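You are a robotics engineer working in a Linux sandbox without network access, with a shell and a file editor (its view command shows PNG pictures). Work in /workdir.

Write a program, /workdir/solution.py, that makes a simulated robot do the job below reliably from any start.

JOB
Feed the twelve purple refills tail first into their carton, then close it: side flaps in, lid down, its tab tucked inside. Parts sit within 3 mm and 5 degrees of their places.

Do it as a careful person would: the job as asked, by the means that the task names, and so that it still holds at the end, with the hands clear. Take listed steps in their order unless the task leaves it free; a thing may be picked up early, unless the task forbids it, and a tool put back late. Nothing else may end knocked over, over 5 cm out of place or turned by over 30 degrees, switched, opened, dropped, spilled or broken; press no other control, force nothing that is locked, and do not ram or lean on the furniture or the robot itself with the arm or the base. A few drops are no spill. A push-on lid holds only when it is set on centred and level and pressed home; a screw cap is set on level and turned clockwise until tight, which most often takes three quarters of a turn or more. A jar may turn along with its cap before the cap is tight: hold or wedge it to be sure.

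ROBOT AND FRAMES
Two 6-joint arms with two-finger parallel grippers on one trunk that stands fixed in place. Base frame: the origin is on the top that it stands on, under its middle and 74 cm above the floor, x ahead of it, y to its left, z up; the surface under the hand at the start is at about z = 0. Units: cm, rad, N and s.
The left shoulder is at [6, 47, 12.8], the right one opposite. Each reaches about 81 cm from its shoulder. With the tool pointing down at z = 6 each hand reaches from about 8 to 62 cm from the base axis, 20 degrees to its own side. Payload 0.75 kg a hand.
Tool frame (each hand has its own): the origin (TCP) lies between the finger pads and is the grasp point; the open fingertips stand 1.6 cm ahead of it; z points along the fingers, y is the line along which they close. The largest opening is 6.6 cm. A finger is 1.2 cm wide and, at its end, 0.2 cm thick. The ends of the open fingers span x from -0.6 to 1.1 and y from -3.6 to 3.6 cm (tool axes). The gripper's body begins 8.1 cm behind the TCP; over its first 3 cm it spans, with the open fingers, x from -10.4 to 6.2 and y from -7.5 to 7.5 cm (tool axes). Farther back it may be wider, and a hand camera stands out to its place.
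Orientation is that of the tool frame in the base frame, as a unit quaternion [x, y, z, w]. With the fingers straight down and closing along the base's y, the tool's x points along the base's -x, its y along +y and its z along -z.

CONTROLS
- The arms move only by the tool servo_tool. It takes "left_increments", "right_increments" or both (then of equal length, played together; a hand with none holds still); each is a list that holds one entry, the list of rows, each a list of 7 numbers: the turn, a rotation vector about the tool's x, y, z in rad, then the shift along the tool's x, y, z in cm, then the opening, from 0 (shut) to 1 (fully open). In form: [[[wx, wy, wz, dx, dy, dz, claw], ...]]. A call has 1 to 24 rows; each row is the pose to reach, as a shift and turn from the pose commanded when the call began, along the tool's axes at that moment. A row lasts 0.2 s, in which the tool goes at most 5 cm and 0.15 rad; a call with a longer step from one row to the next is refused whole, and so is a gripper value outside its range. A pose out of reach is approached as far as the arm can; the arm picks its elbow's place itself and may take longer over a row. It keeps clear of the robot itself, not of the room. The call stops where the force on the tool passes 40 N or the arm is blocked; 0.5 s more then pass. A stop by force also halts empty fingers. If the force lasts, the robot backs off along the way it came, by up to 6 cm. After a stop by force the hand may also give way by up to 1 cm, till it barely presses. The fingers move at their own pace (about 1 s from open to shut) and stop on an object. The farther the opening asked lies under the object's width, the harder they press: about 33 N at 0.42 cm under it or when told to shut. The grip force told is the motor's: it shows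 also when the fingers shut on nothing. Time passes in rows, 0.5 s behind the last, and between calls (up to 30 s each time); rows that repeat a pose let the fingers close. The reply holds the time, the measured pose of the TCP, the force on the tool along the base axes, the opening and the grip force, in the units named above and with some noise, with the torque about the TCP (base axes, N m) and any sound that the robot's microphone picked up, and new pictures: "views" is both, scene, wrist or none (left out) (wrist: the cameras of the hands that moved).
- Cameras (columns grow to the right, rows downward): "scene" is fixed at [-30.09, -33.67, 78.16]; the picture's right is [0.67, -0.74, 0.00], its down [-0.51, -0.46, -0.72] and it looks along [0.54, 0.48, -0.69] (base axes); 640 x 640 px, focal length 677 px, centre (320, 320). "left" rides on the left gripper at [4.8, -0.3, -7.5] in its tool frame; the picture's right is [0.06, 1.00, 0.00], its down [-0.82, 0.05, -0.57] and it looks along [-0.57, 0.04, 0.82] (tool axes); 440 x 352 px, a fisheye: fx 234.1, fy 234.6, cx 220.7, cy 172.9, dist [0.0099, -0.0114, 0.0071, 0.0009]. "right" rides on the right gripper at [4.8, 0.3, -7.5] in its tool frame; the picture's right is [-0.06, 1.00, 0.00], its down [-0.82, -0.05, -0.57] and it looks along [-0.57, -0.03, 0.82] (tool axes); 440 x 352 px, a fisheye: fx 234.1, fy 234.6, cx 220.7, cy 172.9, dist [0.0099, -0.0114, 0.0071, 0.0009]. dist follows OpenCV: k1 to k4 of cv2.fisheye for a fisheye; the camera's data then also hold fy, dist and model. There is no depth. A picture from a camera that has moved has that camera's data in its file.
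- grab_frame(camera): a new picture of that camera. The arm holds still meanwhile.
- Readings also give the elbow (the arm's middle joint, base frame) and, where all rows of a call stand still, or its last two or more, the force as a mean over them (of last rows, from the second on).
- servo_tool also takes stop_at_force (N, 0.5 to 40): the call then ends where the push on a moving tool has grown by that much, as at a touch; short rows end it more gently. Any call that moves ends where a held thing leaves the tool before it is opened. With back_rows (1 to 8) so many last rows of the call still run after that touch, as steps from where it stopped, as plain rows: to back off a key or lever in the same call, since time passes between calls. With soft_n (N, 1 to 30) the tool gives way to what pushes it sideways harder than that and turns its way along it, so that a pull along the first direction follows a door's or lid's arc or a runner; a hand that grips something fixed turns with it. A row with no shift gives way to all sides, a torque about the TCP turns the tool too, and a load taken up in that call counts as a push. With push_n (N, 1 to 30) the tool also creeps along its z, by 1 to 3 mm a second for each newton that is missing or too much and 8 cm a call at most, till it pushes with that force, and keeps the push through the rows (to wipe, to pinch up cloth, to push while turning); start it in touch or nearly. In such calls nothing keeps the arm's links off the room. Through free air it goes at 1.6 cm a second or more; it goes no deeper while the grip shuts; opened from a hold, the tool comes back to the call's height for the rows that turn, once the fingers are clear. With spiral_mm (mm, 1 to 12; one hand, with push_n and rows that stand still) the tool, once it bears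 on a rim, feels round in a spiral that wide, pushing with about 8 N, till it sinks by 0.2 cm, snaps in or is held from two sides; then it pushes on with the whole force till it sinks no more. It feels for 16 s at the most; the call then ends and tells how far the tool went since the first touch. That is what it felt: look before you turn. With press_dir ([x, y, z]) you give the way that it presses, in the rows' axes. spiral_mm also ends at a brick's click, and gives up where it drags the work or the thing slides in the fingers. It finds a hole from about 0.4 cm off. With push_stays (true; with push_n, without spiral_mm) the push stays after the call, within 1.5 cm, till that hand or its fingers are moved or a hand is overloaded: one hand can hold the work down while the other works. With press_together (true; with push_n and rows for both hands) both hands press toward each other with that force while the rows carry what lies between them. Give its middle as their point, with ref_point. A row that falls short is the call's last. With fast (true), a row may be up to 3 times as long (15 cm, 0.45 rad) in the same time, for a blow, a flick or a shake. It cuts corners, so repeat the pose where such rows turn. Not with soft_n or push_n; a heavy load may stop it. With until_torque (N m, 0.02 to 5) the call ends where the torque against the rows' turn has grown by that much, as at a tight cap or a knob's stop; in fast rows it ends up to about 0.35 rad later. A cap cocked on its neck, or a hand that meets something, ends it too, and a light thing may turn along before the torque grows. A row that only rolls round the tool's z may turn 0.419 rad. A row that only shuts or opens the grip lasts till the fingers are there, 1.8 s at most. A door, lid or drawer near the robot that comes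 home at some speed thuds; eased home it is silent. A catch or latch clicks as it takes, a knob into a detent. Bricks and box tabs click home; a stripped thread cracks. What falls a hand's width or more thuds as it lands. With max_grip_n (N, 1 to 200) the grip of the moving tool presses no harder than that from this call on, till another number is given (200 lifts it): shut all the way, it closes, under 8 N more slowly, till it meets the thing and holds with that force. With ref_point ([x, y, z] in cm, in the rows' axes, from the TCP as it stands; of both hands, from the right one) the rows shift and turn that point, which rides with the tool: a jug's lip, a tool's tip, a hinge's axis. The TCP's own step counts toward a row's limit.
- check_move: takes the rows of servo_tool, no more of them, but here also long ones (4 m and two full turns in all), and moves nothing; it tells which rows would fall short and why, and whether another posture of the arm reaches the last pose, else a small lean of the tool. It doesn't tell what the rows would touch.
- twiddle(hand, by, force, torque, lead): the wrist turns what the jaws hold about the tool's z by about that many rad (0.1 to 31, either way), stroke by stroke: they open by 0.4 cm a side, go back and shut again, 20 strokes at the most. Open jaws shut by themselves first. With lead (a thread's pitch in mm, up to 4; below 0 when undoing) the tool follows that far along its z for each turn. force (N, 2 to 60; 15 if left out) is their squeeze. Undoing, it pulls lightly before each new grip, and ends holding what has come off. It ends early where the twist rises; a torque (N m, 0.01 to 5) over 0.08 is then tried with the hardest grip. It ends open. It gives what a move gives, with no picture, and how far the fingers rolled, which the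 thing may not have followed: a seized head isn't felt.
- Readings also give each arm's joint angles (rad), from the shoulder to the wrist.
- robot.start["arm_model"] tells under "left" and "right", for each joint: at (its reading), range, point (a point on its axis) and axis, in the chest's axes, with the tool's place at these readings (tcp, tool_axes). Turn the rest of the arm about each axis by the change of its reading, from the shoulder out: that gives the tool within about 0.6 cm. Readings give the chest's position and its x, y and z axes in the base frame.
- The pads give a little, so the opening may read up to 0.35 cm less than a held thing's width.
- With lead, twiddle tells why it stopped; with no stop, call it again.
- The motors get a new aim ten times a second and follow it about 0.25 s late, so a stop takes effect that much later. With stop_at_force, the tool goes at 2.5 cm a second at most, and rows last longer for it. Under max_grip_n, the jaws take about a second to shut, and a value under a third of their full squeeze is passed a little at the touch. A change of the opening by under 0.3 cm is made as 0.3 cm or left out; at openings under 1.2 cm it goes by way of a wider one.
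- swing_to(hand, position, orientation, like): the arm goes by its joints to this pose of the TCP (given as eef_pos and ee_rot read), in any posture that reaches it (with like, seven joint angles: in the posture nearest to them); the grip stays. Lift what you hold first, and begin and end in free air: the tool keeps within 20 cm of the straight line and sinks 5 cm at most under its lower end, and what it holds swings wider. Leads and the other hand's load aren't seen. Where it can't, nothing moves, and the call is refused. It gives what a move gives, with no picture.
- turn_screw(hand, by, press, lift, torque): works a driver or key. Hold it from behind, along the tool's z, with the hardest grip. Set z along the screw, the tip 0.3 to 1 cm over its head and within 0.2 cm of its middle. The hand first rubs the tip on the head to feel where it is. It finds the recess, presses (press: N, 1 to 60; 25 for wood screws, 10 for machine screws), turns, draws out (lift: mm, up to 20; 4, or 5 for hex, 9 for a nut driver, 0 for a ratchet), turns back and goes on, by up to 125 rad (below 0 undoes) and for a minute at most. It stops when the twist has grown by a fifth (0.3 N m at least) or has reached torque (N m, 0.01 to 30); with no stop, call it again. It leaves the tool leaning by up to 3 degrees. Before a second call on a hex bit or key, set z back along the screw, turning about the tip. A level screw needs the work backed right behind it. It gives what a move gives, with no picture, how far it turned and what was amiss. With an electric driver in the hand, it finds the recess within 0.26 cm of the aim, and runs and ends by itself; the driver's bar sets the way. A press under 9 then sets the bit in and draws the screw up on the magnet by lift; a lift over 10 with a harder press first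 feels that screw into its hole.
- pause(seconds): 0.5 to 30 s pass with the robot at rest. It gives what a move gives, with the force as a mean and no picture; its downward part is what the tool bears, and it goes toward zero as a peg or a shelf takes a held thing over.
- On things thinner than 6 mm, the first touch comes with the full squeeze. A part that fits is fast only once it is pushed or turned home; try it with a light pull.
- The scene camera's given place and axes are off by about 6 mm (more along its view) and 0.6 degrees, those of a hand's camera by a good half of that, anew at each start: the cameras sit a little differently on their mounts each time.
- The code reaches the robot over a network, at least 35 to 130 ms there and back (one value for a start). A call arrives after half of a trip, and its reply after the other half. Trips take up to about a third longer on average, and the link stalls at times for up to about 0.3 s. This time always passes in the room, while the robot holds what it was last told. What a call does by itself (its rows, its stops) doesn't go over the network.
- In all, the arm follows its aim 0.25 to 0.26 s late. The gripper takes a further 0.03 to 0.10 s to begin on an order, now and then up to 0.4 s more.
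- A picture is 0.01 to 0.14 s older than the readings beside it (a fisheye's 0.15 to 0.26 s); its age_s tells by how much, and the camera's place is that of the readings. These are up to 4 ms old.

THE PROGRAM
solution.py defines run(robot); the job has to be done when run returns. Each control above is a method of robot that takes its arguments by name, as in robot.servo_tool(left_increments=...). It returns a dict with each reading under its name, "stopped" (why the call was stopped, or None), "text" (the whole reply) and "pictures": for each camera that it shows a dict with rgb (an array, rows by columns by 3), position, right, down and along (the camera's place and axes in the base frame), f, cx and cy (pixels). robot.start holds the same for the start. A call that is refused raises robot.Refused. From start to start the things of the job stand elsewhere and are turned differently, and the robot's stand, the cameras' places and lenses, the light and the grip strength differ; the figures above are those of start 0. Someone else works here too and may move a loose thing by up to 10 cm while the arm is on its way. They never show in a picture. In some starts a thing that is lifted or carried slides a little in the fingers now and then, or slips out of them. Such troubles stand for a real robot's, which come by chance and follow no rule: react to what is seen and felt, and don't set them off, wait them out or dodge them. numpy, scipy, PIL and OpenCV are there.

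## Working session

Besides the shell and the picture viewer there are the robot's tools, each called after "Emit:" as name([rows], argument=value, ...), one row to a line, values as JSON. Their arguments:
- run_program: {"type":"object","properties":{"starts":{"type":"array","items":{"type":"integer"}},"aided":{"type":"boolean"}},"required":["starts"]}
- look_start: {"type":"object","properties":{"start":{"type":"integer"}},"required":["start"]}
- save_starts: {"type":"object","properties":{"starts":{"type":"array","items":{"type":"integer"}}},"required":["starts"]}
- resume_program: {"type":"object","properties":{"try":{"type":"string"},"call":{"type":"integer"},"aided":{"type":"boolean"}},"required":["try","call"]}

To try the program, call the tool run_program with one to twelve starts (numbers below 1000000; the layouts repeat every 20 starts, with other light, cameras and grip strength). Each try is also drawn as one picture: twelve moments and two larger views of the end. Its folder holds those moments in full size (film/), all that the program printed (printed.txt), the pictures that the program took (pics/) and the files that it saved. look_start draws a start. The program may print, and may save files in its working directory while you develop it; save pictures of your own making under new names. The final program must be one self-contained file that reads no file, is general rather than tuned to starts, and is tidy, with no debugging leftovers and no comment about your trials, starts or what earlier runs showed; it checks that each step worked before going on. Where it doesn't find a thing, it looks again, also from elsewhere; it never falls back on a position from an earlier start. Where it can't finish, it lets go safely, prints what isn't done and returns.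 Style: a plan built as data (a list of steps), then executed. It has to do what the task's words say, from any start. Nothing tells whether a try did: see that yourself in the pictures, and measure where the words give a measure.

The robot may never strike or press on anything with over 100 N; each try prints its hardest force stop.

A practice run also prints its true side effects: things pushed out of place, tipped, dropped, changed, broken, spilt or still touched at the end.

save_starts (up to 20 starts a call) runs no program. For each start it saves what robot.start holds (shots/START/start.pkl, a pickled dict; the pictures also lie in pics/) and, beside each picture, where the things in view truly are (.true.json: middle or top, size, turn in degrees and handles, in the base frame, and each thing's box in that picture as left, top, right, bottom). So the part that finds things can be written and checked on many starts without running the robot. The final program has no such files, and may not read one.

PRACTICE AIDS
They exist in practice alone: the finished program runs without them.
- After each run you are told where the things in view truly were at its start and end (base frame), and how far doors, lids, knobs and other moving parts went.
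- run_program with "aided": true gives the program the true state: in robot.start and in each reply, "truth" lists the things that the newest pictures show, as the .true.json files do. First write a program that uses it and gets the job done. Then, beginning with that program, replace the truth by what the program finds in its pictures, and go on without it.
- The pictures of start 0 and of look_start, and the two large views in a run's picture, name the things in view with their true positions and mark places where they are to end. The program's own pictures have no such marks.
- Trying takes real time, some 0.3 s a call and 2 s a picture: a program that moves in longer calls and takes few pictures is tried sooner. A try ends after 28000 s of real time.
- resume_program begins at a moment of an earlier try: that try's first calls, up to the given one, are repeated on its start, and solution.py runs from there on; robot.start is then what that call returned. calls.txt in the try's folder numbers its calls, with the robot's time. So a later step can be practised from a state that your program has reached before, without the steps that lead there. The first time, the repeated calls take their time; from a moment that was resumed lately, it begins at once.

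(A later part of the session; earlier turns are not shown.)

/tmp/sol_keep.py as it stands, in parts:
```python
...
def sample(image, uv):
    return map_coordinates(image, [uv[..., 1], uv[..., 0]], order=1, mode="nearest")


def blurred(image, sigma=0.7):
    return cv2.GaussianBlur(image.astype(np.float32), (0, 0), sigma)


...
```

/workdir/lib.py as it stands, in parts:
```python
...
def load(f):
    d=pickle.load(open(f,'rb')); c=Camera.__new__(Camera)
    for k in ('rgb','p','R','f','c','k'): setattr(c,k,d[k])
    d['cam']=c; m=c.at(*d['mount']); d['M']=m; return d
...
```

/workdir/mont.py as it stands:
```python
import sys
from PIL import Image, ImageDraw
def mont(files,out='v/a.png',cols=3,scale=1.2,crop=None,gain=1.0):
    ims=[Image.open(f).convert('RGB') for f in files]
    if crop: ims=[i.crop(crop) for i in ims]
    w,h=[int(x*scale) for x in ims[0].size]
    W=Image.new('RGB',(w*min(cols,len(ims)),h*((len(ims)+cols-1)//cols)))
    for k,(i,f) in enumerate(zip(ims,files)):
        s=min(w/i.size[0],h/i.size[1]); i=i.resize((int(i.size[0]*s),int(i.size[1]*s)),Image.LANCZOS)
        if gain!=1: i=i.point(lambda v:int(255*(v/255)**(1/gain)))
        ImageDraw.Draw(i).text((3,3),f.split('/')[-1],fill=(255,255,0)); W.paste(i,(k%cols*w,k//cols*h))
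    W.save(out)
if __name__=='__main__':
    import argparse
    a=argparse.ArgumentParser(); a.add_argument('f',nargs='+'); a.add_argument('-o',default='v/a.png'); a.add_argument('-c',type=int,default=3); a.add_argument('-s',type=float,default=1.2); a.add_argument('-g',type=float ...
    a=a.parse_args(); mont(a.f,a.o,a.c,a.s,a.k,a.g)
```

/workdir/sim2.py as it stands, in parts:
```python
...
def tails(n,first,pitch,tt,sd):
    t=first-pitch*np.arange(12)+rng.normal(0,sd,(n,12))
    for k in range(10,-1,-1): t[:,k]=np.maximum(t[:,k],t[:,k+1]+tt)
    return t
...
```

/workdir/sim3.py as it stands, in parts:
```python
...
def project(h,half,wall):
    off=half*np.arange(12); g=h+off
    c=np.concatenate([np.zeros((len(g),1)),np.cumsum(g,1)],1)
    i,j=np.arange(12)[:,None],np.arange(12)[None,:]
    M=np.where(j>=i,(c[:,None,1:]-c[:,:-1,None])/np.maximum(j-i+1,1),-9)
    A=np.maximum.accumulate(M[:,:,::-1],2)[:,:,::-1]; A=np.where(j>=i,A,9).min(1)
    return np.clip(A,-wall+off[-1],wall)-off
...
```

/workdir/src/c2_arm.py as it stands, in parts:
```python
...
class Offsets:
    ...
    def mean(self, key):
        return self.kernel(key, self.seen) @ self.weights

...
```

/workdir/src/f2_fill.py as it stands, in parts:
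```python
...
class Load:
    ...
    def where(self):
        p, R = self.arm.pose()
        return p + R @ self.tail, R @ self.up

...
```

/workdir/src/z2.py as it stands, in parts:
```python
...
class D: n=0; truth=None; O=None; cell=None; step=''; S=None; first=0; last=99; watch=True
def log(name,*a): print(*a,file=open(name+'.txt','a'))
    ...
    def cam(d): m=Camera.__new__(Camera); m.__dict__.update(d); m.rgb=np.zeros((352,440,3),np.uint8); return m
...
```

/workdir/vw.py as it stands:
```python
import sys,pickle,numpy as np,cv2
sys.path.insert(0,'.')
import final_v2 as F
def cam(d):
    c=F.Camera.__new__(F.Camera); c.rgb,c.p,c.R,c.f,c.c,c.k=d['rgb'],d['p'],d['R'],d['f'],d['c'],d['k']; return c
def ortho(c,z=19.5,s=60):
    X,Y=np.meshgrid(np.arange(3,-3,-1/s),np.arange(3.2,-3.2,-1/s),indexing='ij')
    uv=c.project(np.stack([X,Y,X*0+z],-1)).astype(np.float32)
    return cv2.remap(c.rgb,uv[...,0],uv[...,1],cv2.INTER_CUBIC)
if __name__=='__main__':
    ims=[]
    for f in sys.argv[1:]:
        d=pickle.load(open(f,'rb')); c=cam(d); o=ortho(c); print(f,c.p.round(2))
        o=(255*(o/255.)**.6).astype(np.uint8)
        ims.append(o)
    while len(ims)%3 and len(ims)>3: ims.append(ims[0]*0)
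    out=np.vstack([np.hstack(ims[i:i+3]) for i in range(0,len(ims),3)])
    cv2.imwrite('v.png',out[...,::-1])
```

View /workdir/v/a.png

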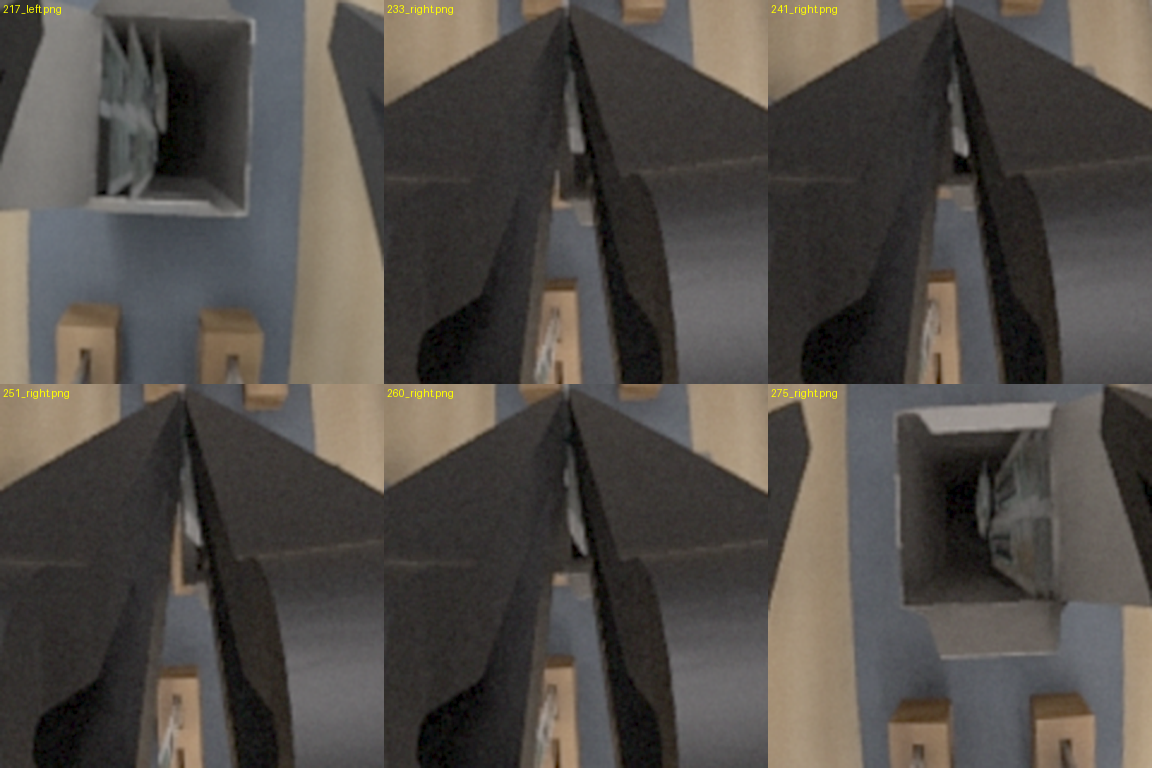

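```bash
cd /workdir; grep -h mouth runs/144_*/held.txt | awk '{print}' | sed 's/.*mouth \[//; s/\].*//' | awk '{print $3}' | sort -n | head -14 | tr '\n' ' '; python3 vw.py runs/144_start6021/045*_heads.pkl runs/144_start6063/047*_heads.pkl runs/144_start6085/050*_heads.pkl runs/144_start6151/*_heads.pkl runs/144_start6000/046*_heads.pkl
```

```text
-0.89 -0.81 -0.46 -0.32 -0.3 -0.29 -0.28 -0.28 -0.27 -0.27 -0.25 -0.25 -0.24 -0.23 runs/144_start6021/0453_l_heads.pkl [-0.19  1.54 33.2 ]
runs/144_start6063/0478_l_heads.pkl [-0.35  1.88 33.33]
runs/144_start6085/0502_l_heads.pkl [-0.06  1.47 32.91]
runs/144_start6151/0419_l_heads.pkl [-0.44  1.7  32.95]
runs/144_start6151/0451_l_heads.pkl [-0.19  1.8  33.03]
runs/144_start6000/0467_l_heads.pkl [-0.1   1.37 32.91]
```

View /workdir/v.png

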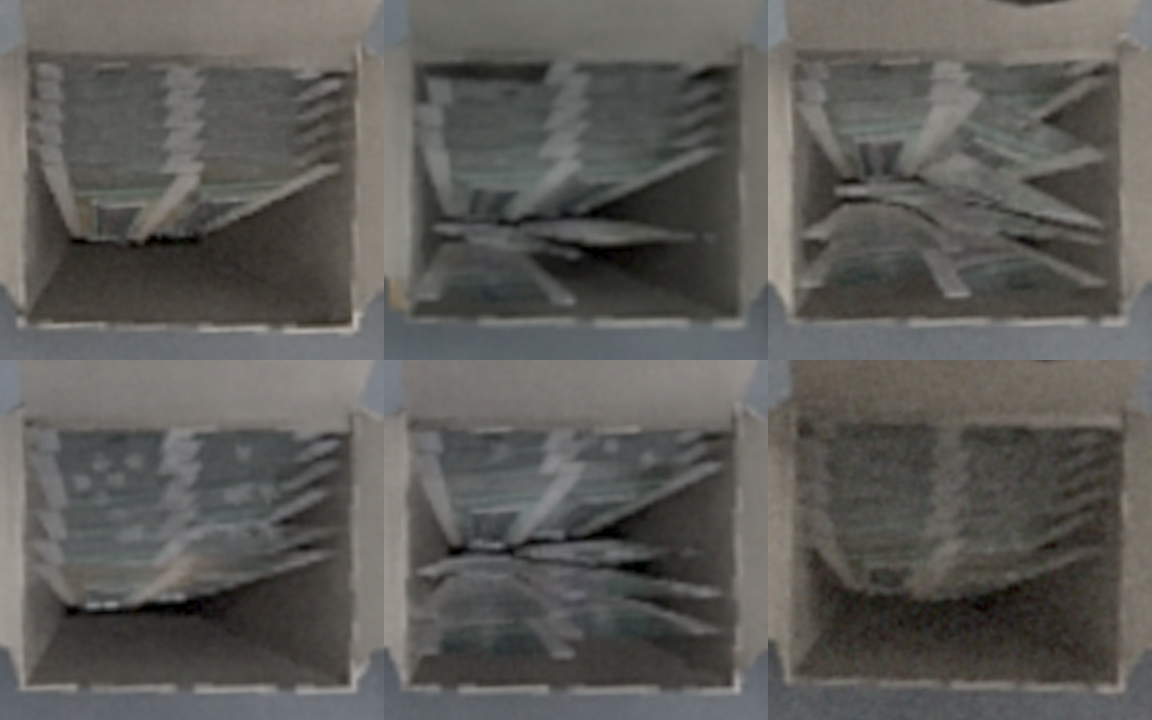

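```bash
cd /workdir; cat > hd0.py <<'E'
import sys,pickle,glob,numpy as np,cv2
from vw import cam,ortho,F
def truth(d):
    R=[]
    for t in d['truth']:
        if t['name']=='purple ink refill':
            c=np.array(t['centre'])-d['O']
            if abs(c[1])<4 and c[2]<20:
                s=9*np.cos(np.radians(t['tilt']))*np.cos(np.radians(t['yaw']))
                R.append((c[0],c[1],s,t['tilt'],t['yaw']))
    return sorted(R,reverse=True)
if __name__=='__main__':
  for f in sys.argv[1:]:
    d=pickle.load(open(f,'rb')); print(f); print(' '.join('(%.1f %.1f %d %d)'%(r[0],r[1],r[3],r[4]) for r in truth(d)))
E
python3 hd0.py runs/144_start6151/0451*_heads.pkl runs/144_start6000/0272*_fill.pkl runs/144_start6042/0251*
```

```text
runs/144_start6151/0451_l_heads.pkl
(1.9 -1.2 89 179) (1.7 1.3 89 -180) (1.4 -1.2 88 179) (1.2 1.3 88 180) (0.9 -1.2 87 180) (0.6 1.2 87 -180) (-0.2 -1.1 90 177) (-0.5 1.2 90 179) (-0.9 -1.2 90 -180) (-1.2 1.3 90 177) (-1.5 -1.2 90 177) (-1.9 1.3 90 176)
runs/144_start6000/0272_r_fill.pkl
(1.7 -1.0 90 -178) (1.4 1.4 90 -179) (0.9 1.3 90 -178) (0.6 -1.1 90 176) (0.3 1.1 89 180) (0.0 -0.9 89 -177) (-0.7 1.3 90 0) (-1.8 -1.2 92 1)
runs/144_start6042/0251_l_fill.pkl
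(0.4 -1.3 99 0) (0.2 1.2 98 -1) (-0.1 -1.3 98 0) (-0.4 1.2 97 0) (-0.7 -1.1 97 1) (-1.0 1.2 96 0) (-1.2 -1.2 96 3)
```

```bash
cd /workdir; sed -i 's/s=9\*np.cos(np.radians(t\[.tilt.\]))\*np.cos/s=-9*abs(np.cos(np.radians(t["tilt"])))*np.cos/' hd0.py; cat > hv.py <<'E'
import sys,pickle,numpy as np,cv2
from hd0 import *
ims=[]; S=90
for f in sys.argv[1:]:
    d=pickle.load(open(f,'rb')); c=cam(d); o=ortho(c,19.5,S); o=o/np.percentile(o[90:-90,60:-60],99); o=(255*np.clip(o,0,1)**.8).astype(np.uint8).copy()
    for x,y,s,_,_ in truth(d):
        for e in (1,-1):
            cv2.circle(o,(int((3.2-y-e*1.35)*S),int((3-x-s)*S)),3,(255,0,0) if e*y>0 else (255,255,0),-1)
    cv2.circle(o,(int((3.2-c.p[1])*S),int((3-c.p[0])*S)),4,(0,255,0),1)
    ims.append(o[40:-40])
while len(ims)%2: ims.append(ims[0]*0)
cv2.imwrite('v.png',np.vstack([np.hstack(ims[i:i+2]) for i in range(0,len(ims),2)])[...,::-1])
E
python3 hv.py runs/144_start6021/045*_heads.pkl runs/144_start6085/050*_heads.pkl runs/144_start6151/045*_heads.pkl runs/128_start1021/0436*.pkl
```

```text
(no output)
```

View /workdir/v.png

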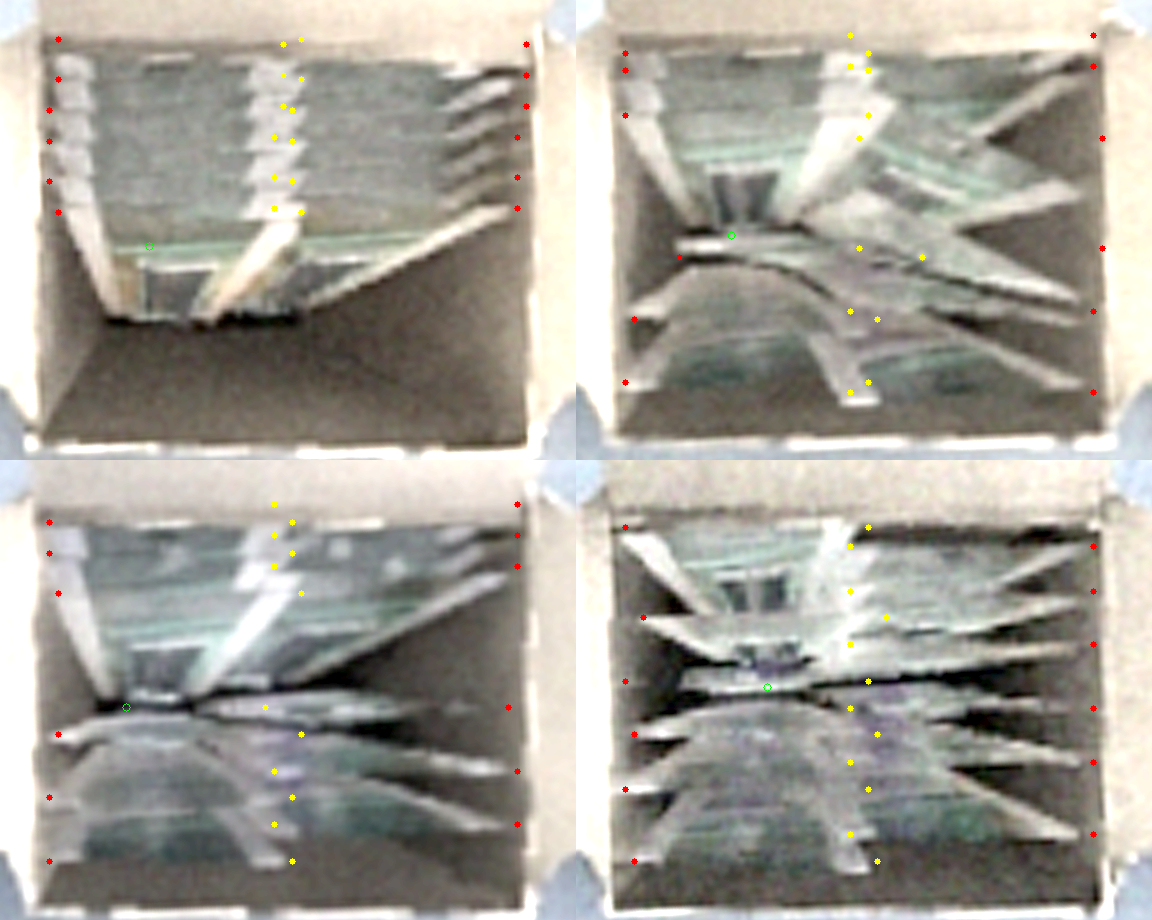

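```bash
cd /workdir; cat > hd1.py <<'E'
from hd0 import *
XS=np.array([1.63-.652*(k//2)+.13*(-1)**k for k in range(12)])
X=np.arange(-2.16,2.17,.04)
def ridge(c,side,tail,P):
    img=np.log(F.blurred(c.rgb,P['bl']).mean(2)+6)
    u=np.linspace(P['u0'],P['u1'],10)
    def line(dx,y): return F.sample(img,c.project(np.stack(np.broadcast_arrays(X[:,None]+dx+(tail-X[:,None])*u/18,side*y,19.5-u),-1))).mean(1)
    dark=np.percentile(line(0,2.3),5)
    out=[]
    for y in P['ys']:
        mid=line(0,y); out.append(mid-(line(P['d'],y)+line(-P['d'],y))/2+P['a']*np.minimum(mid-dark-P['m'],0))
    return np.max(out,0) if P['mx'] else np.mean(out,0)
def solve(S,tails,P):
    n=len(S); gap=X[:,None]-X[None,:]
    tot=S[0]-P['w']*(X<tails[0]-.45); back=[]
    for r in range(1,n):
        M=tot[:,None]+np.where(gap<.27,-9,0)-P['w']*((gap>.65)&((X[None,:]>tails[r]+.45)|(X[:,None]<tails[r-1]-.45)))
        back.append(M.argmax(0)); tot=M.max(0)+S[r]
    j=[tot.argmax()]
    for b in back[::-1]: j.append(b[j[-1]])
    return X[j[::-1]]
P0=dict(bl=.5,u0=.2,u1=1.6,ys=(2.1,2.3),d=.17,a=.3,m=.3,mx=False,w=.1)
if __name__=='__main__':
  for f in sys.argv[1:]:
    d=pickle.load(open(f,'rb')); c=cam(d); T=truth(d)
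    for side in (-1,1):
        if side*c.p[1]>0.5: continue
        t=[r[0]+r[2] for r in T if r[1]*side>0]; tails=XS[(side>0)::2][:len(t)]
        if len(t)<5: continue
        h=solve([ridge(c,side,tl,P0) for tl in tails],tails,P0)
        print(f[5:],side,c.p[:2].round(1),h.round(1),np.round(h-np.array(t),1),'BAD' if abs(h-t)[1:].max()>.3 else '')
E
python3 hd1.py runs/144_*/*_heads.pkl runs/12[78]_*/*.pkl runs/144_*/0[34][5-9]*_fill.pkl | cut -c1-150
```

```text
144_start6000/0434_l_heads.pkl -1 [-0.1  1.5] [ 1.8  1.3  1.   0.6  0.3 -0.4] [-0.3 -0.1 -0.1 -0.1  0.1  0.1] 
144_start6000/0467_l_heads.pkl -1 [-0.1  1.4] [ 2.2  1.4  1.1  0.8  0.4 -0.2] [ 0.1 -0.  -0.  -0.  -0.   0. ] 
144_start6021/0422_l_heads.pkl -1 [-0.2  1.5] [2.  1.6 1.2 0.9 0.6 0.2] [-0.1 -0.1 -0.1 -0.1 -0.  -0.1] 
144_start6021/0453_l_heads.pkl -1 [-0.2  1.5] [2.  1.6 1.2 0.9 0.5 0.2] [-0.1 -0.2 -0.2 -0.1 -0.1 -0.1] 
144_start6063/0445_l_heads.pkl -1 [-0.3  1.8] [ 2.   1.6  1.2  0.8  0.4 -0.2] [-0.1 -0.1 -0.1 -0.1 -0.1 -0.1] 
144_start6063/0478_l_heads.pkl -1 [-0.3  1.9] [ 2.   1.6  1.2  0.8  0.5 -1. ] [-0.1 -0.1 -0.1 -0.1 -0.  -0. ] 
144_start6085/0471_l_heads.pkl -1 [-0.   1.3] [ 2.2  1.5 -0.4 -0.8 -1.2 -2. ] [ 0.1 -0.2 -0.6 -0.5 -0.2  0.1] BAD
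144_start6085/0502_l_heads.pkl -1 [-0.1  1.5] [ 2.   1.6  0.4 -0.7 -1.  -1.7] [-0.2 -0.2 -0.6 -0.5 -0.1  0.1] BAD
144_start6107/0426_l_heads.pkl -1 [-0.1  1.1] [2.2 1.6 1.3 0.8 0.5 0.2] [ 0.1 -0.2 -0.1 -0.2 -0.1 -0.1] 
144_start6107/0459_l_heads.pkl -1 [-0.2  1. ] [2.  1.6 1.3 0.9 0.5 0.2] [-0.2 -0.2 -0.1 -0.1 -0.2 -0.1] 
144_start6129/0417_l_heads.pkl -1 [-0.1  1.3] [2.  1.6 1.2 0.9 0.6 0.2] [-0.1 -0.1 -0.1 -0.1 -0.  -0. ] 
144_start6129/0448_l_heads.pkl -1 [0.  1.3] [2.  1.6 1.2 0.9 0.5 0.2] [-0.1 -0.2 -0.2 -0.  -0.1 -0.1] 
144_start6151/0419_l_heads.pkl -1 [-0.4  1.7] [ 2.   1.6  1.2  0.8  0.2 -0.2] [-0.1 -0.1 -0.1  0.  -0.2  0.1] 
144_start6151/0451_l_heads.pkl -1 [-0.2  1.8] [ 2.   1.6  1.2 -0.2 -0.9 -1.5] [-0.1 -0.1 -0.2  0.   0.  -0. ] 
144_start6176/0410_l_heads.pkl -1 [-0.3  1.3] [2.2 1.6 1.2 0.9 0.5 0.1] [ 0.1 -0.2 -0.2 -0.1 -0.  -0. ] 
144_start6176/0442_l_heads.pkl -1 [-0.1  1.4] [2.  1.7 1.3 1.  0.6 0.2] [-0.1 -0.1 -0.1 -0.  -0.  -0.1] 
127_start1021/0462_l_fill.pkl -1 [-0.1  1.4] [ 2.1  1.6 -0.2 -0.6 -1.5 -1.9] [0.5 1.8 0.5 0.4 0.  0. ] BAD
128_start1021/0436_l_fill.pkl -1 [0.  1.1] [ 1.6  1.   0.5 -0.2 -0.8 -1.6] [-0.  -0.1 -0.   0.   0.  -0. ] 
144_start1384/0357_l_fill.pkl -1 [0.  1.1] [ 2.   1.5  1.2  0.2 -0.1] [-0.1 -0.2 -0.3 -0.1 -0.2] 
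144_start1384/0387_r_fill.pkl 1 [ 0.3 -0.8] [ 2.   0.6  0.2 -1.  -1.6] [1.7 0.8 0.9 0.2 0.3] BAD
144_start6000/0373_l_fill.pkl -1 [0.2 1.1] [ 1.8  1.3  0.9  0.5 -1.4 -2. ] [-0.2 -0.2 -0.1 -0.1  0.1  0.1] 
144_start6021/0359_l_fill.pkl -1 [0.1 1.2] [ 2.   1.6  1.3  0.9  0.5 -1.5] [-0.1 -0.1 -0.1 -0.1 -0.1  0.1] 
144_start6021/0394_r_fill.pkl 1 [ 0.1 -1. ] [1.9 1.5 1.2 0.8 0.4 0.2] [-0.1 -0.2 -0.2 -0.1 -0.1  0.1] 
144_start6063/0356_r_fill.pkl 1 [ 0.2 -1.3] [ 2.2  1.7  1.2  0.8 -1. ] [0.5 0.5 0.4 1.9 1. ] BAD
144_start6063/0386_l_fill.pkl -1 [-0.1  1.4] [ 2.   1.6  1.2  0.8  0.6 -1.5] [-0.1 -0.1 -0.2 -0.2  0.   0.1] 
144_start6085/0365_r_fill.pkl 1 [ 0.1 -0.7] [ 2.   1.5  1.   0.6 -1. ] [-0.2 -0.2 -0.2  0.   0.1] 
144_start6107/0359_l_fill.pkl -1 [0.1 0.9] [ 2.   1.7  1.3  0.8  0.4 -1.6] [-0.1 -0.1  0.1  0.  -0.2  0. ] 
144_start6107/0399_r_fill.pkl 1 [ 0.3 -1.5] [ 1.9  1.5  1.1  0.8  0.4 -1.7] [0.  0.  0.  0.  0.  0.2] 
144_start6129/0354_l_fill.pkl -1 [0.2 0.9] [ 2.   1.6  1.3  0.9  0.5 -1.6] [-0.1 -0.1 -0.1 -0.  -0.1  0. ] 
144_start6129/0390_r_fill.pkl 1 [ 0.  -1.1] [2.2 1.5 1.2 0.8 0.4 0.1] [ 0.3 -0.1 -0.1  0.1  0.1  0.1] 
144_start6151/0360_l_fill.pkl -1 [-0.1  1.3] [ 2.   1.6  1.2  0.8  0.1 -1.5] [-0.1 -0.1 -0.2 -0.   0.   0.1] 
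144_start6151/0391_r_fill.pkl 1 [-0.2 -0.6] [ 1.8  1.3  1.   0.4 -0.2 -1.8] [-0.1 -0.1 -0.1  0.  -0.   0.1] 
144_start6176/0355_l_fill.pkl -1 [0.3 0.9] [ 2.   1.6  1.2  0.6  0.1 -1.6] [-0.1 -0.1 -0.2 -0.   0.   0. ] 
144_start6176/0383_r_fill.pkl 1 [ 0.2 -1.1] [ 1.8  1.5  1.1  0.5  0.1 -1.9] [-0.1 -0.  -0.1  0.  -0.   0.1] 
```

```bash
cd /workdir; for s in 6000 6063 6085 6151 6021; do echo $s; grep -vE 'HEADS|before' runs/144_start$s/ob.txt | sed 's/ L[0-9]*$//; s/  */ /g' | head -15 | cut -c1-100; done
```

```text
6000
430 r == crease the tab F[ -3.22 -12.53 6.69] w6.56 lef112 lid120 rig118 tuc46 c-1+0
469 r == stand the refills upright F[ -3.27 -12.66 6.59] w6.56 lef112 lid123 rig118 tuc40 c-0+0
484 r == fold in the right flap F[-0.04 -0.84 0.69] w5.56 lef112 lid123 rig18 tuc40 c-0+0
496 l == fold in the left flap F[-0.52 0.87 0.7 ] w6.60 lef12 lid122 rig23 tuc40 c-1-2
500 r fingers F[-0.2 -1.06 0.31] w6.60 lef9 lid71 rig8 tuc36 c-1+0
505 r slide_off F[-0.19 -5.46 1.55] w6.60 lef9 lid43 rig11 tuc37 c-1+0
515 r fingers F[ 0.85 -1.25 1.87] w1.96 lef7 lid32 rig7 tuc10 c-1+0
517 l slide_off F[-0.69 5.37 1.28] w1.74 lef7 lid32 rig7 tuc29 c-1+0
518 r == bring the lid down F[ 0.85 -1.26 1.87] w1.96 lef7 lid32 rig7 tuc29 c-1+0
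520 r fingers F[ 0.65 -1.29 1.56] w2.76 lef6 lid26 rig6 tuc29 c-1+0
522 r fingers F[ 0.43 -1.36 1.12] w3.79 lef3 lid12 rig3 tuc29 c-1+0
533 l fingers F[-2.23 -0.19 0.68] w5.70 lef4 lid13 rig4 tuc74 c-1+0
535 l fingers F[-2.16 -0.11 0.62] w5.40 lef3 lid13 rig3 tuc79 c-1+0
537 r fingers F[ 0.34 -1.42 0.88] w4.38 lef2 lid3 rig2 tuc42 c-1+0
539 r fingers F[ 0.23 -1.45 0.78] w4.85 lef1 lid-0 rig1 tuc28 c-1+0
6063
441 r == crease the tab F[ -3.39 -12.75 6.67] w6.60 lef112 lid113 rig118 tuc46 c-0+0
480 r == stand the refills upright F[ -3.37 -12.93 6.52] w6.60 lef112 lid119 rig118 tuc36 c-0+0
494 r == fold in the right flap F[-0.01 -0.87 0.74] w5.60 lef112 lid119 rig19 tuc36 c-0+0
506 l == fold in the left flap F[-0.53 0.88 0.6 ] w6.60 lef11 lid118 rig26 tuc37 c-0-2
510 r fingers F[-0.1 -0.87 0.57] w6.55 lef9 lid73 rig16 tuc38 c-1-2
515 r slide_off F[-0.23 -5.36 1.58] w6.58 lef6 lid40 rig10 tuc38 c-2+1
525 r fingers F[ 0.6 -1.14 2.16] w1.80 lef7 lid32 rig7 tuc5 c-0+0
527 l slide_off F[-0.72 5.25 1.43] w1.52 lef7 lid32 rig7 tuc26 c-0+0
528 r == bring the lid down F[ 0.6 -1.15 2.15] w1.80 lef7 lid32 rig7 tuc26 c-0+0
530 r fingers F[ 0.36 -1.21 1.68] w2.88 lef6 lid24 rig6 tuc26 c-0+0
532 r fingers F[ 0.27 -1.31 1.14] w3.88 lef3 lid10 rig3 tuc26 c-0+0
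543 l fingers F[-2.37 -0.06 0.83] w5.67 lef3 lid11 rig3 tuc42 c-0+0
545 l fingers F[-2.14 -0.06 0.79] w5.10 lef3 lid11 rig3 tuc58 c+1+1
547 r fingers F[ 0.17 -1.31 1. ] w4.38 lef2 lid5 rig2 tuc39 c-0+1
549 r fingers F[ 0.07 -1.41 0.83] w5.00 lef1 lid-0 rig1 tuc28 c-1+0
6085
467 r == crease the tab F[ -3.28 -12.69 6.7 ] w6.55 lef112 lid124 rig118 tuc52 c-1+0
504 r == stand the refills upright F[ -3.25 -12.82 6.6 ] w6.55 lef120 lid123 rig118 tuc50 c-0+1
519 r == fold in the right flap F[ 0.12 -0.85 0.71] w5.56 lef120 lid123 rig18 tuc50 c-0+0
531 l == fold in the left flap F[-0.55 0.86 0.68] w6.61 lef8 lid123 rig25 tuc50 c-0-2
535 r fingers F[-0.08 -0.85 0.62] w6.61 lef6 lid72 rig15 tuc48 c-1-2
540 r slide_off F[-0.09 -5.29 1.56] w6.61 lef0 lid43 rig11 tuc48 c-2+0
549 r fingers F[ 0.63 -1.13 2.05] w2.23 lef-0 lid32 rig7 tuc-0 c-2+0
551 l slide_off F[-0.72 5.33 1.07] w1.75 lef7 lid31 rig7 tuc21 c-1+0
552 r == bring the lid down F[ 0.6 -1.14 2.03] w2.23 lef7 lid31 rig7 tuc21 c-1+0
554 r fingers F[ 0.46 -1.19 1.65] w3.02 lef6 lid24 rig6 tuc21 c-1+0
556 r fingers F[ 0.29 -1.23 1.23] w4.00 lef3 lid9 rig3 tuc22 c-1+0
567 l fingers F[-2.5 0.12 0.69] w5.71 lef2 lid7 rig2 tuc27 c-1+0
569 l fingers F[-2.01 0.15 0.57] w4.81 lef2 lid3 rig2 tuc30 c-0+0
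571 r fingers F[ 0.1 -1.25 0.99] w4.46 lef1 lid-0 rig1 tuc29 c-1+0
573 r fingers F[ 0.06 -1.3 0.97] w5.00 lef1 lid-0 rig1 tuc29 c-2-1
6151
415 r == crease the tab F[ -3.43 -12.59 6.8 ] w6.57 lef115 lid126 rig118 tuc54 c-1+1
453 r == stand the refills upright F[ -3.45 -12.79 6.69] w6.57 lef115 lid125 rig118 tuc52 c-1+1
468 r == fold in the right flap F[-0.02 -0.78 0.8 ] w5.56 lef115 lid125 rig17 tuc52 c-1+0
480 l == fold in the left flap F[-0.49 0.81 0.78] w6.55 lef14 lid125 rig21 tuc51 c-1-3
484 r fingers F[-0.2 -0.84 0.55] w6.61 lef9 lid74 rig10 tuc52 c-2-2
489 r slide_off F[-0.17 -5.38 1.57] w6.61 lef9 lid46 rig12 tuc52 c-1+0
501 r fingers F[ 0.58 -1.28 2.09] w2.36 lef8 lid34 rig8 tuc7 c-1+0
503 l slide_off F[-0.67 5.47 1.31] w1.66 lef8 lid34 rig8 tuc22 c-1+0
504 r == bring the lid down F[ 0.57 -1.29 2.1 ] w2.36 lef8 lid34 rig8 tuc22 c-1+0
506 r fingers F[ 0.3 -1.35 1.55] w3.29 lef6 lid25 rig6 tuc22 c-1+0
508 r fingers F[ 0.16 -1.36 1.36] w3.94 lef5 lid21 rig5 tuc23 c-1+0
521 l fingers F[-2.36 -0.03 0.88] w5.62 lef5 lid22 rig5 tuc76 c-1+0
523 l fingers F[-2.14 0.09 0.73] w5.02 lef5 lid22 rig5 tuc89 c-1+0
525 r fingers F[ 0.06 -1.41 1.17] w4.84 lef4 lid16 rig4 tuc86 c-1+0
527 r fingers F[ 0.01 -1.47 1.18] w5.65 lef4 lid15 rig4 tuc86 c-2-1
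6021
418 r == crease the tab F[ -3.37 -12.54 6.68] w6.60 lef112 lid118 rig118 tuc51 c-1+0
455 r == stand the refills upright F[ -3.41 -12.74 6.56] w6.60 lef119 lid120 rig118 tuc48 c-1+0
468 r == fold in the right flap F[ 0.11 -0.81 0.69] w5.60 lef119 lid120 rig18 tuc48 c-1+0
480 l == fold in the left flap F[-0.63 0.91 0.71] w6.60 lef18 lid120 rig22 tuc48 c-1-3
484 r fingers F[ 0. -1.03 0.25] w6.50 lef14 lid74 rig7 tuc46 c-1+0
489 r slide_off F[-0.17 -5.41 1.6 ] w6.50 lef8 lid44 rig11 tuc46 c-1+0
501 r fingers F[ 0.54 -1.21 2.01] w2.42 lef8 lid36 rig8 tuc33 c-1+0
503 l slide_off F[-0.69 5.34 1.24] w1.68 lef8 lid36 rig8 tuc39 c-1+1
504 r == bring the lid down F[ 0.55 -1.21 2.03] w2.42 lef8 lid36 rig8 tuc39 c-1+1
506 r fingers F[ 0.42 -1.26 1.71] w3.15 lef7 lid31 rig7 tuc39 c-1+1
508 r fingers F[ 0.2 -1.33 1.2 ] w4.28 lef5 lid23 rig5 tuc40 c-1+1
519 l fingers F[-2.38 0.12 0.47] w5.60 lef6 lid24 rig6 tuc87 c-1+1
521 l fingers F[-2.07 0.1 0.41] w4.97 lef6 lid24 rig6 tuc99 c-1+1
523 r fingers F[ 0.13 -1.34 1.05] w4.88 lef4 lid19 rig4 tuc96 c-1+0
525 r fingers F[ 0.05 -1.43 0.67] w5.65 lef3 lid8 rig3 tuc89 c-1+0
```

```bash
cd /workdir; for s in 6000 6085; do echo $s; grep -vE 'HEADS|before' runs/144_start$s/ob.txt | sed 's/ L[0-9]*$//; s/  */ /g' | tail -n +16 | cut -c1-100; done; for s in 6000 6063 6085 6021; do echo $s; grep -E ' r (bring the lid|tuck|fold)' runs/144_start$s/locate.txt | sed 's/  */ /g' | cut -c1-120; done
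```

```text
6000
545 r fingers F[ 0.17 -1.54 0.76] w5.53 lef1 lid-0 rig1 tuc30 c-2-1
547 r fingers F[ 0.07 -1.58 0.75] w6.47 lef1 lid-0 rig1 tuc30 c-3-1
548 r fingers F[ 0.07 -1.58 0.75] w6.47 lef1 lid-0 rig1 tuc30 c-3-1
553 TOP 37.5 False False lef9 lid38 rig9 tuc31 c-0+0
569 r fingers F[ 0.58 -1.21 2.14] w1.60 lef8 lid35 rig8 tuc31 c-0+0
571 r fingers F[ 0.49 -1.27 1.8 ] w2.54 lef7 lid29 rig7 tuc31 c-0+0
573 r fingers F[ 0.23 -1.35 1.21] w3.83 lef4 lid17 rig4 tuc31 c-0+0
584 l fingers F[-2.54 0.04 0.7 ] w5.54 lef4 lid17 rig4 tuc66 c-0+0
586 l fingers F[-1.99 0.06 0.51] w4.64 lef4 lid17 rig4 tuc94 c-0+0
588 r fingers F[ 0.13 -1.41 0.94] w4.43 lef3 lid9 rig3 tuc89 c-0+0
590 r fingers F[ 0.02 -1.45 0.67] w5.02 lef2 lid1 rig2 tuc84 c-1+0
596 r fingers F[-0.06 -1.49 0.59] w5.40 lef1 lid-0 rig1 tuc83 c-1+0
598 r fingers F[-0.13 -1.54 0.58] w5.94 lef1 lid-0 rig1 tuc83 c-2+0
600 r fingers F[-0.2 -1.58 0.59] w6.50 lef1 lid-0 rig1 tuc83 c-2-1
605 TOP 2.0 False False lef1 lid0 rig1 tuc83 c-0+0
6085
579 r fingers F[ 0.09 -1.34 0.96] w6.01 lef1 lid-0 rig1 tuc29 c-2-1
581 r fingers F[ 0.04 -1.35 0.98] w6.48 lef1 lid-0 rig1 tuc29 c-3-1
582 r fingers F[ 0.04 -1.35 0.98] w6.48 lef1 lid-0 rig1 tuc29 c-3-1
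587 TOP 37.7 False False lef9 lid38 rig9 tuc29 c-0+0
604 r fingers F[ 0.84 -1.28 2.1 ] w1.69 lef8 lid36 rig8 tuc28 c-0+0
606 r fingers F[ 0.61 -1.35 1.61] w2.86 lef6 lid28 rig6 tuc28 c-0+0
608 r fingers F[ 0.43 -1.43 1.05] w3.96 lef4 lid13 rig4 tuc28 c-0+0
619 l fingers F[-2.43 -0.05 0.61] w5.90 lef4 lid17 rig4 tuc73 c-0+0
621 l fingers F[-2.06 0.04 0.44] w5.20 lef4 lid18 rig4 tuc94 c-0+0
623 r fingers F[ 0.2 -1.46 0.94] w4.72 lef2 lid7 rig2 tuc88 c-0+0
625 r fingers F[ 0.18 -1.46 0.92] w5.18 lef2 lid7 rig2 tuc88 c-0+0
631 r fingers F[ 0. -1.56 0.7 ] w6.14 lef1 lid-0 rig1 tuc83 c-2-1
633 r fingers F[ 0.03 -1.52 0.73] w6.55 lef1 lid-0 rig1 tuc83 c-1-1
634 r fingers F[ 0.03 -1.52 0.73] w6.55 lef1 lid-0 rig1 tuc83 c-1-1
639 TOP 0.0 False False lef1 lid0 rig1 tuc83 c-1+0
6000
[472] r fold in the right flap [ -0.05 -14.07 26.44] jump [-0.04 -0.18 -0.36] [-1.1 0.2 -0.1]
[474] r fold in the right flap [-0.4 -6.22 24.94] jump [ 0.16 0.03 -0.32] [ 0.3 -0.7 -0.6]
[476] r fold in the right flap [ 0.31 -5.4 24.04] jump [-0.05 -0.01 -0.03] [-0.1 -0. -0. ]
[483] r fold in the right flap [ 0.36 -1.04 23.95] jump [-0.02 0. -0.02] [ 0.1 0.1 -0. ]
[507] r bring the lid down [ 0.72 -6.71 24.21] jump [-0.41 -0.08 -0.28] [-1.3 0.6 1. ]
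[510] r bring the lid down [ 0.92 -2.4 23.45] jump [-0.08 0.12 -0.12] [-0.1 0.2 0.1]
[561] r tuck in the tab [ 0.85 -6.47 23.89] jump [-0.01 0.04 -0.06] [ 0.1 0.1 -0. ]
[564] r tuck in the tab [ 0.96 -2.44 23.51] jump [ 0.01 0.03 -0.07] [ 0. 0. -0.]
6063
[483] r fold in the right flap [ -0.16 -14.23 26.37] jump [-0.05 -0.4 -0.37] [-1. -0.2 -1.2]
[485] r fold in the right flap [-0.44 -6.79 24.64] jump [ 0.03 -0.56 -0.43] [-0.2 -1. -0.4]
[487] r fold in the right flap [ 0.26 -5.33 24.19] jump [-0.01 -0.03 -0.06] [-0.2 -0.1 -0. ]
[493] r fold in the right flap [ 0.39 -1.06 24.01] jump [-0.02 0.06 0. ] [ 0.3 0.1 -0.1]
[517] r bring the lid down [ 0.72 -6.67 24.19] jump [-0.32 -0.05 -0.27] [-1.3 0.6 0.4]
[520] r bring the lid down [ 0.95 -2.43 23.44] jump [-0.04 0.09 -0.12] [-0. 0.2 0. ]
[571] r tuck in the tab [ 0.99 -6.78 24.32] jump [-0.01 0.02 -0.01] [0. 0.1 0. ]
[574] r tuck in the tab [ 1.02 -2.59 23.49] jump [ 0.02 0.05 -0.09] [ 0. 0. -0.]
6085
[507] r fold in the right flap [ 0.32 -14.41 26.57] jump [ 0.29 -0.49 -0.11] [-0.9 0.7 -1.2]
[509] r fold in the right flap [-0.34 -6.59 25.07] jump [ 0.32 -0.34 -0.17] [ 0.5 0.7 -2. ]
[511] r fold in the right flap [ 0.19 -5.37 23.97] jump [-0.03 -0.05 -0.13] [-0.1 0.1 0.1]
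[518] r fold in the right flap [ 0.49 -1.02 23.97] jump [0.07 0.01 0.02] [ 0.1 -0.1 -0.2]
[542] r bring the lid down [ 1.05 -6.89 24.22] jump [ 0.02 -0.22 -0.35] [-1.8 0.3 0.3]
[545] r bring the lid down [ 1.07 -2.53 23.4 ] jump [-0.01 0.08 -0.16] [-0.2 0.2 0.1]
[595] r tuck in the tab [ 0.72 -6.52 24.11] jump [ 0.04 0.04 -0.06] [0. 0.1 0. ]
[598] r tuck in the tab [ 1.05 -2.39 23.66] jump [ 0.03 0.05 -0.08] [-0. 0.1 0. ]
6021
[458] r fold in the right flap [ -0.38 -13.42 26.96] jump [-0.42 0.45 0.05] [0.8 0.1 1.3]
[460] r fold in the right flap [-0.81 -6.37 24.7 ] jump [-0.26 -0.1 -0.28] [ 0.6 -0. 1.3]
[462] r fold in the right flap [ 0.35 -5.28 24.17] jump [-0.06 0.03 0.02] [0. 0. 0.]
[467] r fold in the right flap [ 0.52 -0.99 23.96] jump [-0.05 0.03 -0.02] [ 0.1 -0. -0. ]
[491] r bring the lid down [ 0.97 -6.52 24.55] jump [-0.1 0.15 0.07] [ 0.3 -0. 0.5]
[494] r bring the lid down [ 0.95 -2.46 23.69] jump [0.02 0.09 0.04] [0. 0.1 0.1]
```

```bash
cd /workdir; p=runs/144_start6085/pics; ls $p | grep png | tail -42 | tr '\n' ' '
```

```text
561_scene.png 562_left.png 564_left.png 566_left.png 570_left.png 571_scene.png 575_scene.png 580_scene.png 582_right.png 585_right.png 589_scene.png 591_scene.png 592_scene.png 594_scene.png 596_scene.png 599_left.png 601_left.png 605_left.png 607_scene.png 609_scene.png 611_scene.png 613_scene.png 619_scene.png 621_scene.png 622_scene.png 627_left.png 635_right.png 638_right.png 644_scene.png 646_scene.png 648_scene.png 651_left.png 653_left.png 657_left.png 659_scene.png 661_scene.png 663_scene.png 665_scene.png 671_scene.png 673_scene.png 674_scene.png 679_left.png 
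```

```bash
cd /workdir; p=runs/144_start6085/pics; python3 mont.py $p/582_right.png $p/585_right.png $p/651_left.png $p/653_left.png $p/657_left.png $p/627_left.png -c 3 -s 0.95 -g 1.3
```

```text
(no output)
```

View /workdir/v/a.png

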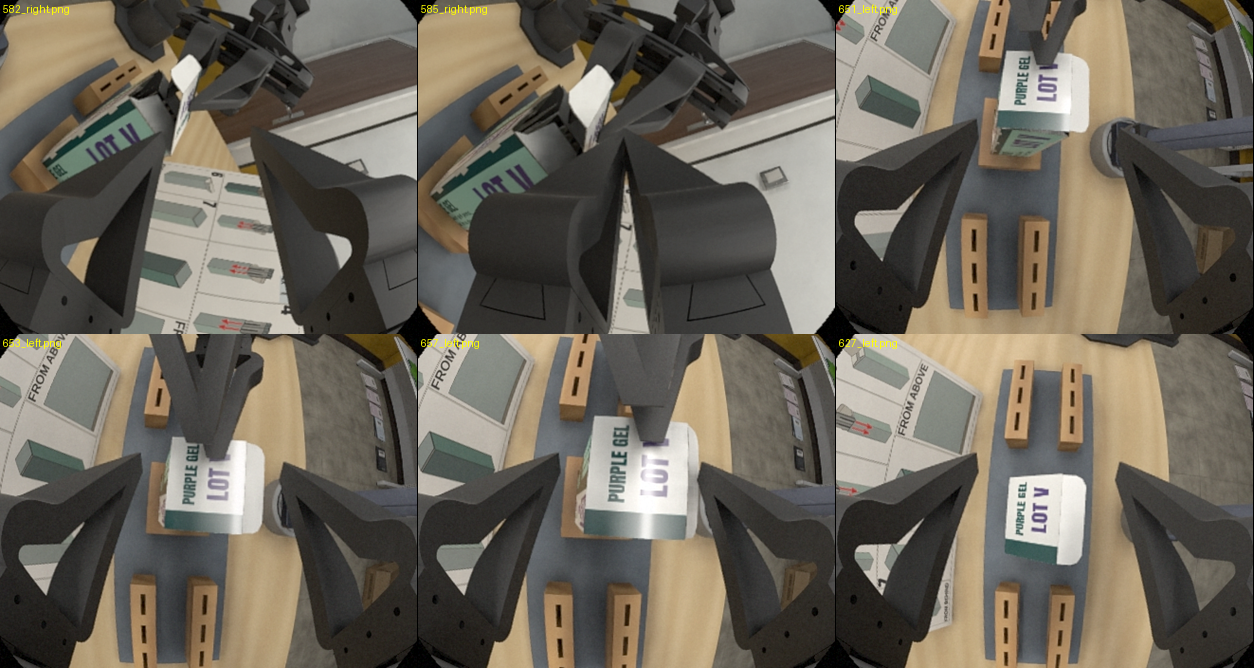

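```bash
cd /workdir; cat > hd2.py <<'E'
from hd1 import *
data=[]
for f in glob.glob('runs/144_*/*_heads.pkl')+glob.glob('runs/128_*/*.pkl')+glob.glob('runs/144_*/0[34]*_fill.pkl')+glob.glob('runs/119_*/0[34]*_fill.pkl'):
    if '1384' in f or '6085' in f or '6042' in f: continue
    d=pickle.load(open(f,'rb')); c=cam(d); T=truth(d)
    for side in (-1,1):
        t=[r[0]+r[2] for r in T if r[1]*side>0]
        if side*c.p[1]<0 and len(t)>=5: data.append((c,side,np.array(t)))
def ev(**k):
    P=dict(P0,**k); E=[];Dx=[];bad=0
    for c,side,t in data:
        tails=XS[(side>0)::2][:len(t)]; h=solve([ridge(c,side,tl,P) for tl in tails],tails,P)
        if abs(h-t)[1:].max()>.35: bad+=1
        else: E+=list((h-t)[1:]); Dx+=list(t[1:]-c.p[0])
    E=np.array(E); f=np.polyfit(Dx,E,1); print(k,'bad',bad,'/',len(data),'fit',f.round(3),'sd %.3f'%(E-np.polyval(f,Dx)).std())
ev()
for k in [dict(ys=(2.25,2.4)),dict(ys=(2.3,2.45)),dict(ys=(2.2,2.35,2.5),mx=True),dict(ys=(2.3,)),dict(ys=(2.4,)),dict(ys=(2.25,2.4),u1=2.5),dict(ys=(2.25,2.4),u1=1.0),dict(ys=(2.25,2.4),u1=4),dict(ys=(2.25,2.4),d=.14),dict(ys=(2.25,2.4),d=.2),dict(ys=(2.25,2.4),a=0),dict(ys=(2.25,2.4),a=.6),dict(ys=(2.25,2.4),u0=.6,u1=2.5)]: ev(**k)
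E
python3 hd2.py
```

```text
{} bad 3 / 46 fit [-0.064 -0.008] sd 0.065
{'ys': (2.25, 2.4)} bad 3 / 46 fit [-0.033  0.002] sd 0.069
{'ys': (2.3, 2.45)} bad 4 / 46 fit [-0.022  0.009] sd 0.069
{'ys': (2.2, 2.35, 2.5), 'mx': True} bad 2 / 46 fit [-0.033 -0.005] sd 0.067
{'ys': (2.3,)} bad 3 / 46 fit [-0.038  0.001] sd 0.068
{'ys': (2.4,)} bad 6 / 46 fit [-0.018  0.013] sd 0.070
{'ys': (2.25, 2.4), 'u1': 2.5} bad 5 / 46 fit [-0.029  0.008] sd 0.066
{'ys': (2.25, 2.4), 'u1': 1.0} bad 4 / 46 fit [-0.035  0.003] sd 0.069
{'ys': (2.25, 2.4), 'u1': 4} bad 12 / 46 fit [-0.028  0.012] sd 0.068
{'ys': (2.25, 2.4), 'd': 0.14} bad 2 / 46 fit [-0.031  0.004] sd 0.072
{'ys': (2.25, 2.4), 'd': 0.2} bad 3 / 46 fit [-0.034  0.004] sd 0.068
{'ys': (2.25, 2.4), 'a': 0} bad 6 / 46 fit [-0.034  0.002] sd 0.069
{'ys': (2.25, 2.4), 'a': 0.6} bad 2 / 46 fit [-0.034  0.005] sd 0.071
{'ys': (2.25, 2.4), 'u0': 0.6, 'u1': 2.5} bad 3 / 46 fit [-0.023  0.01 ] sd 0.067
```

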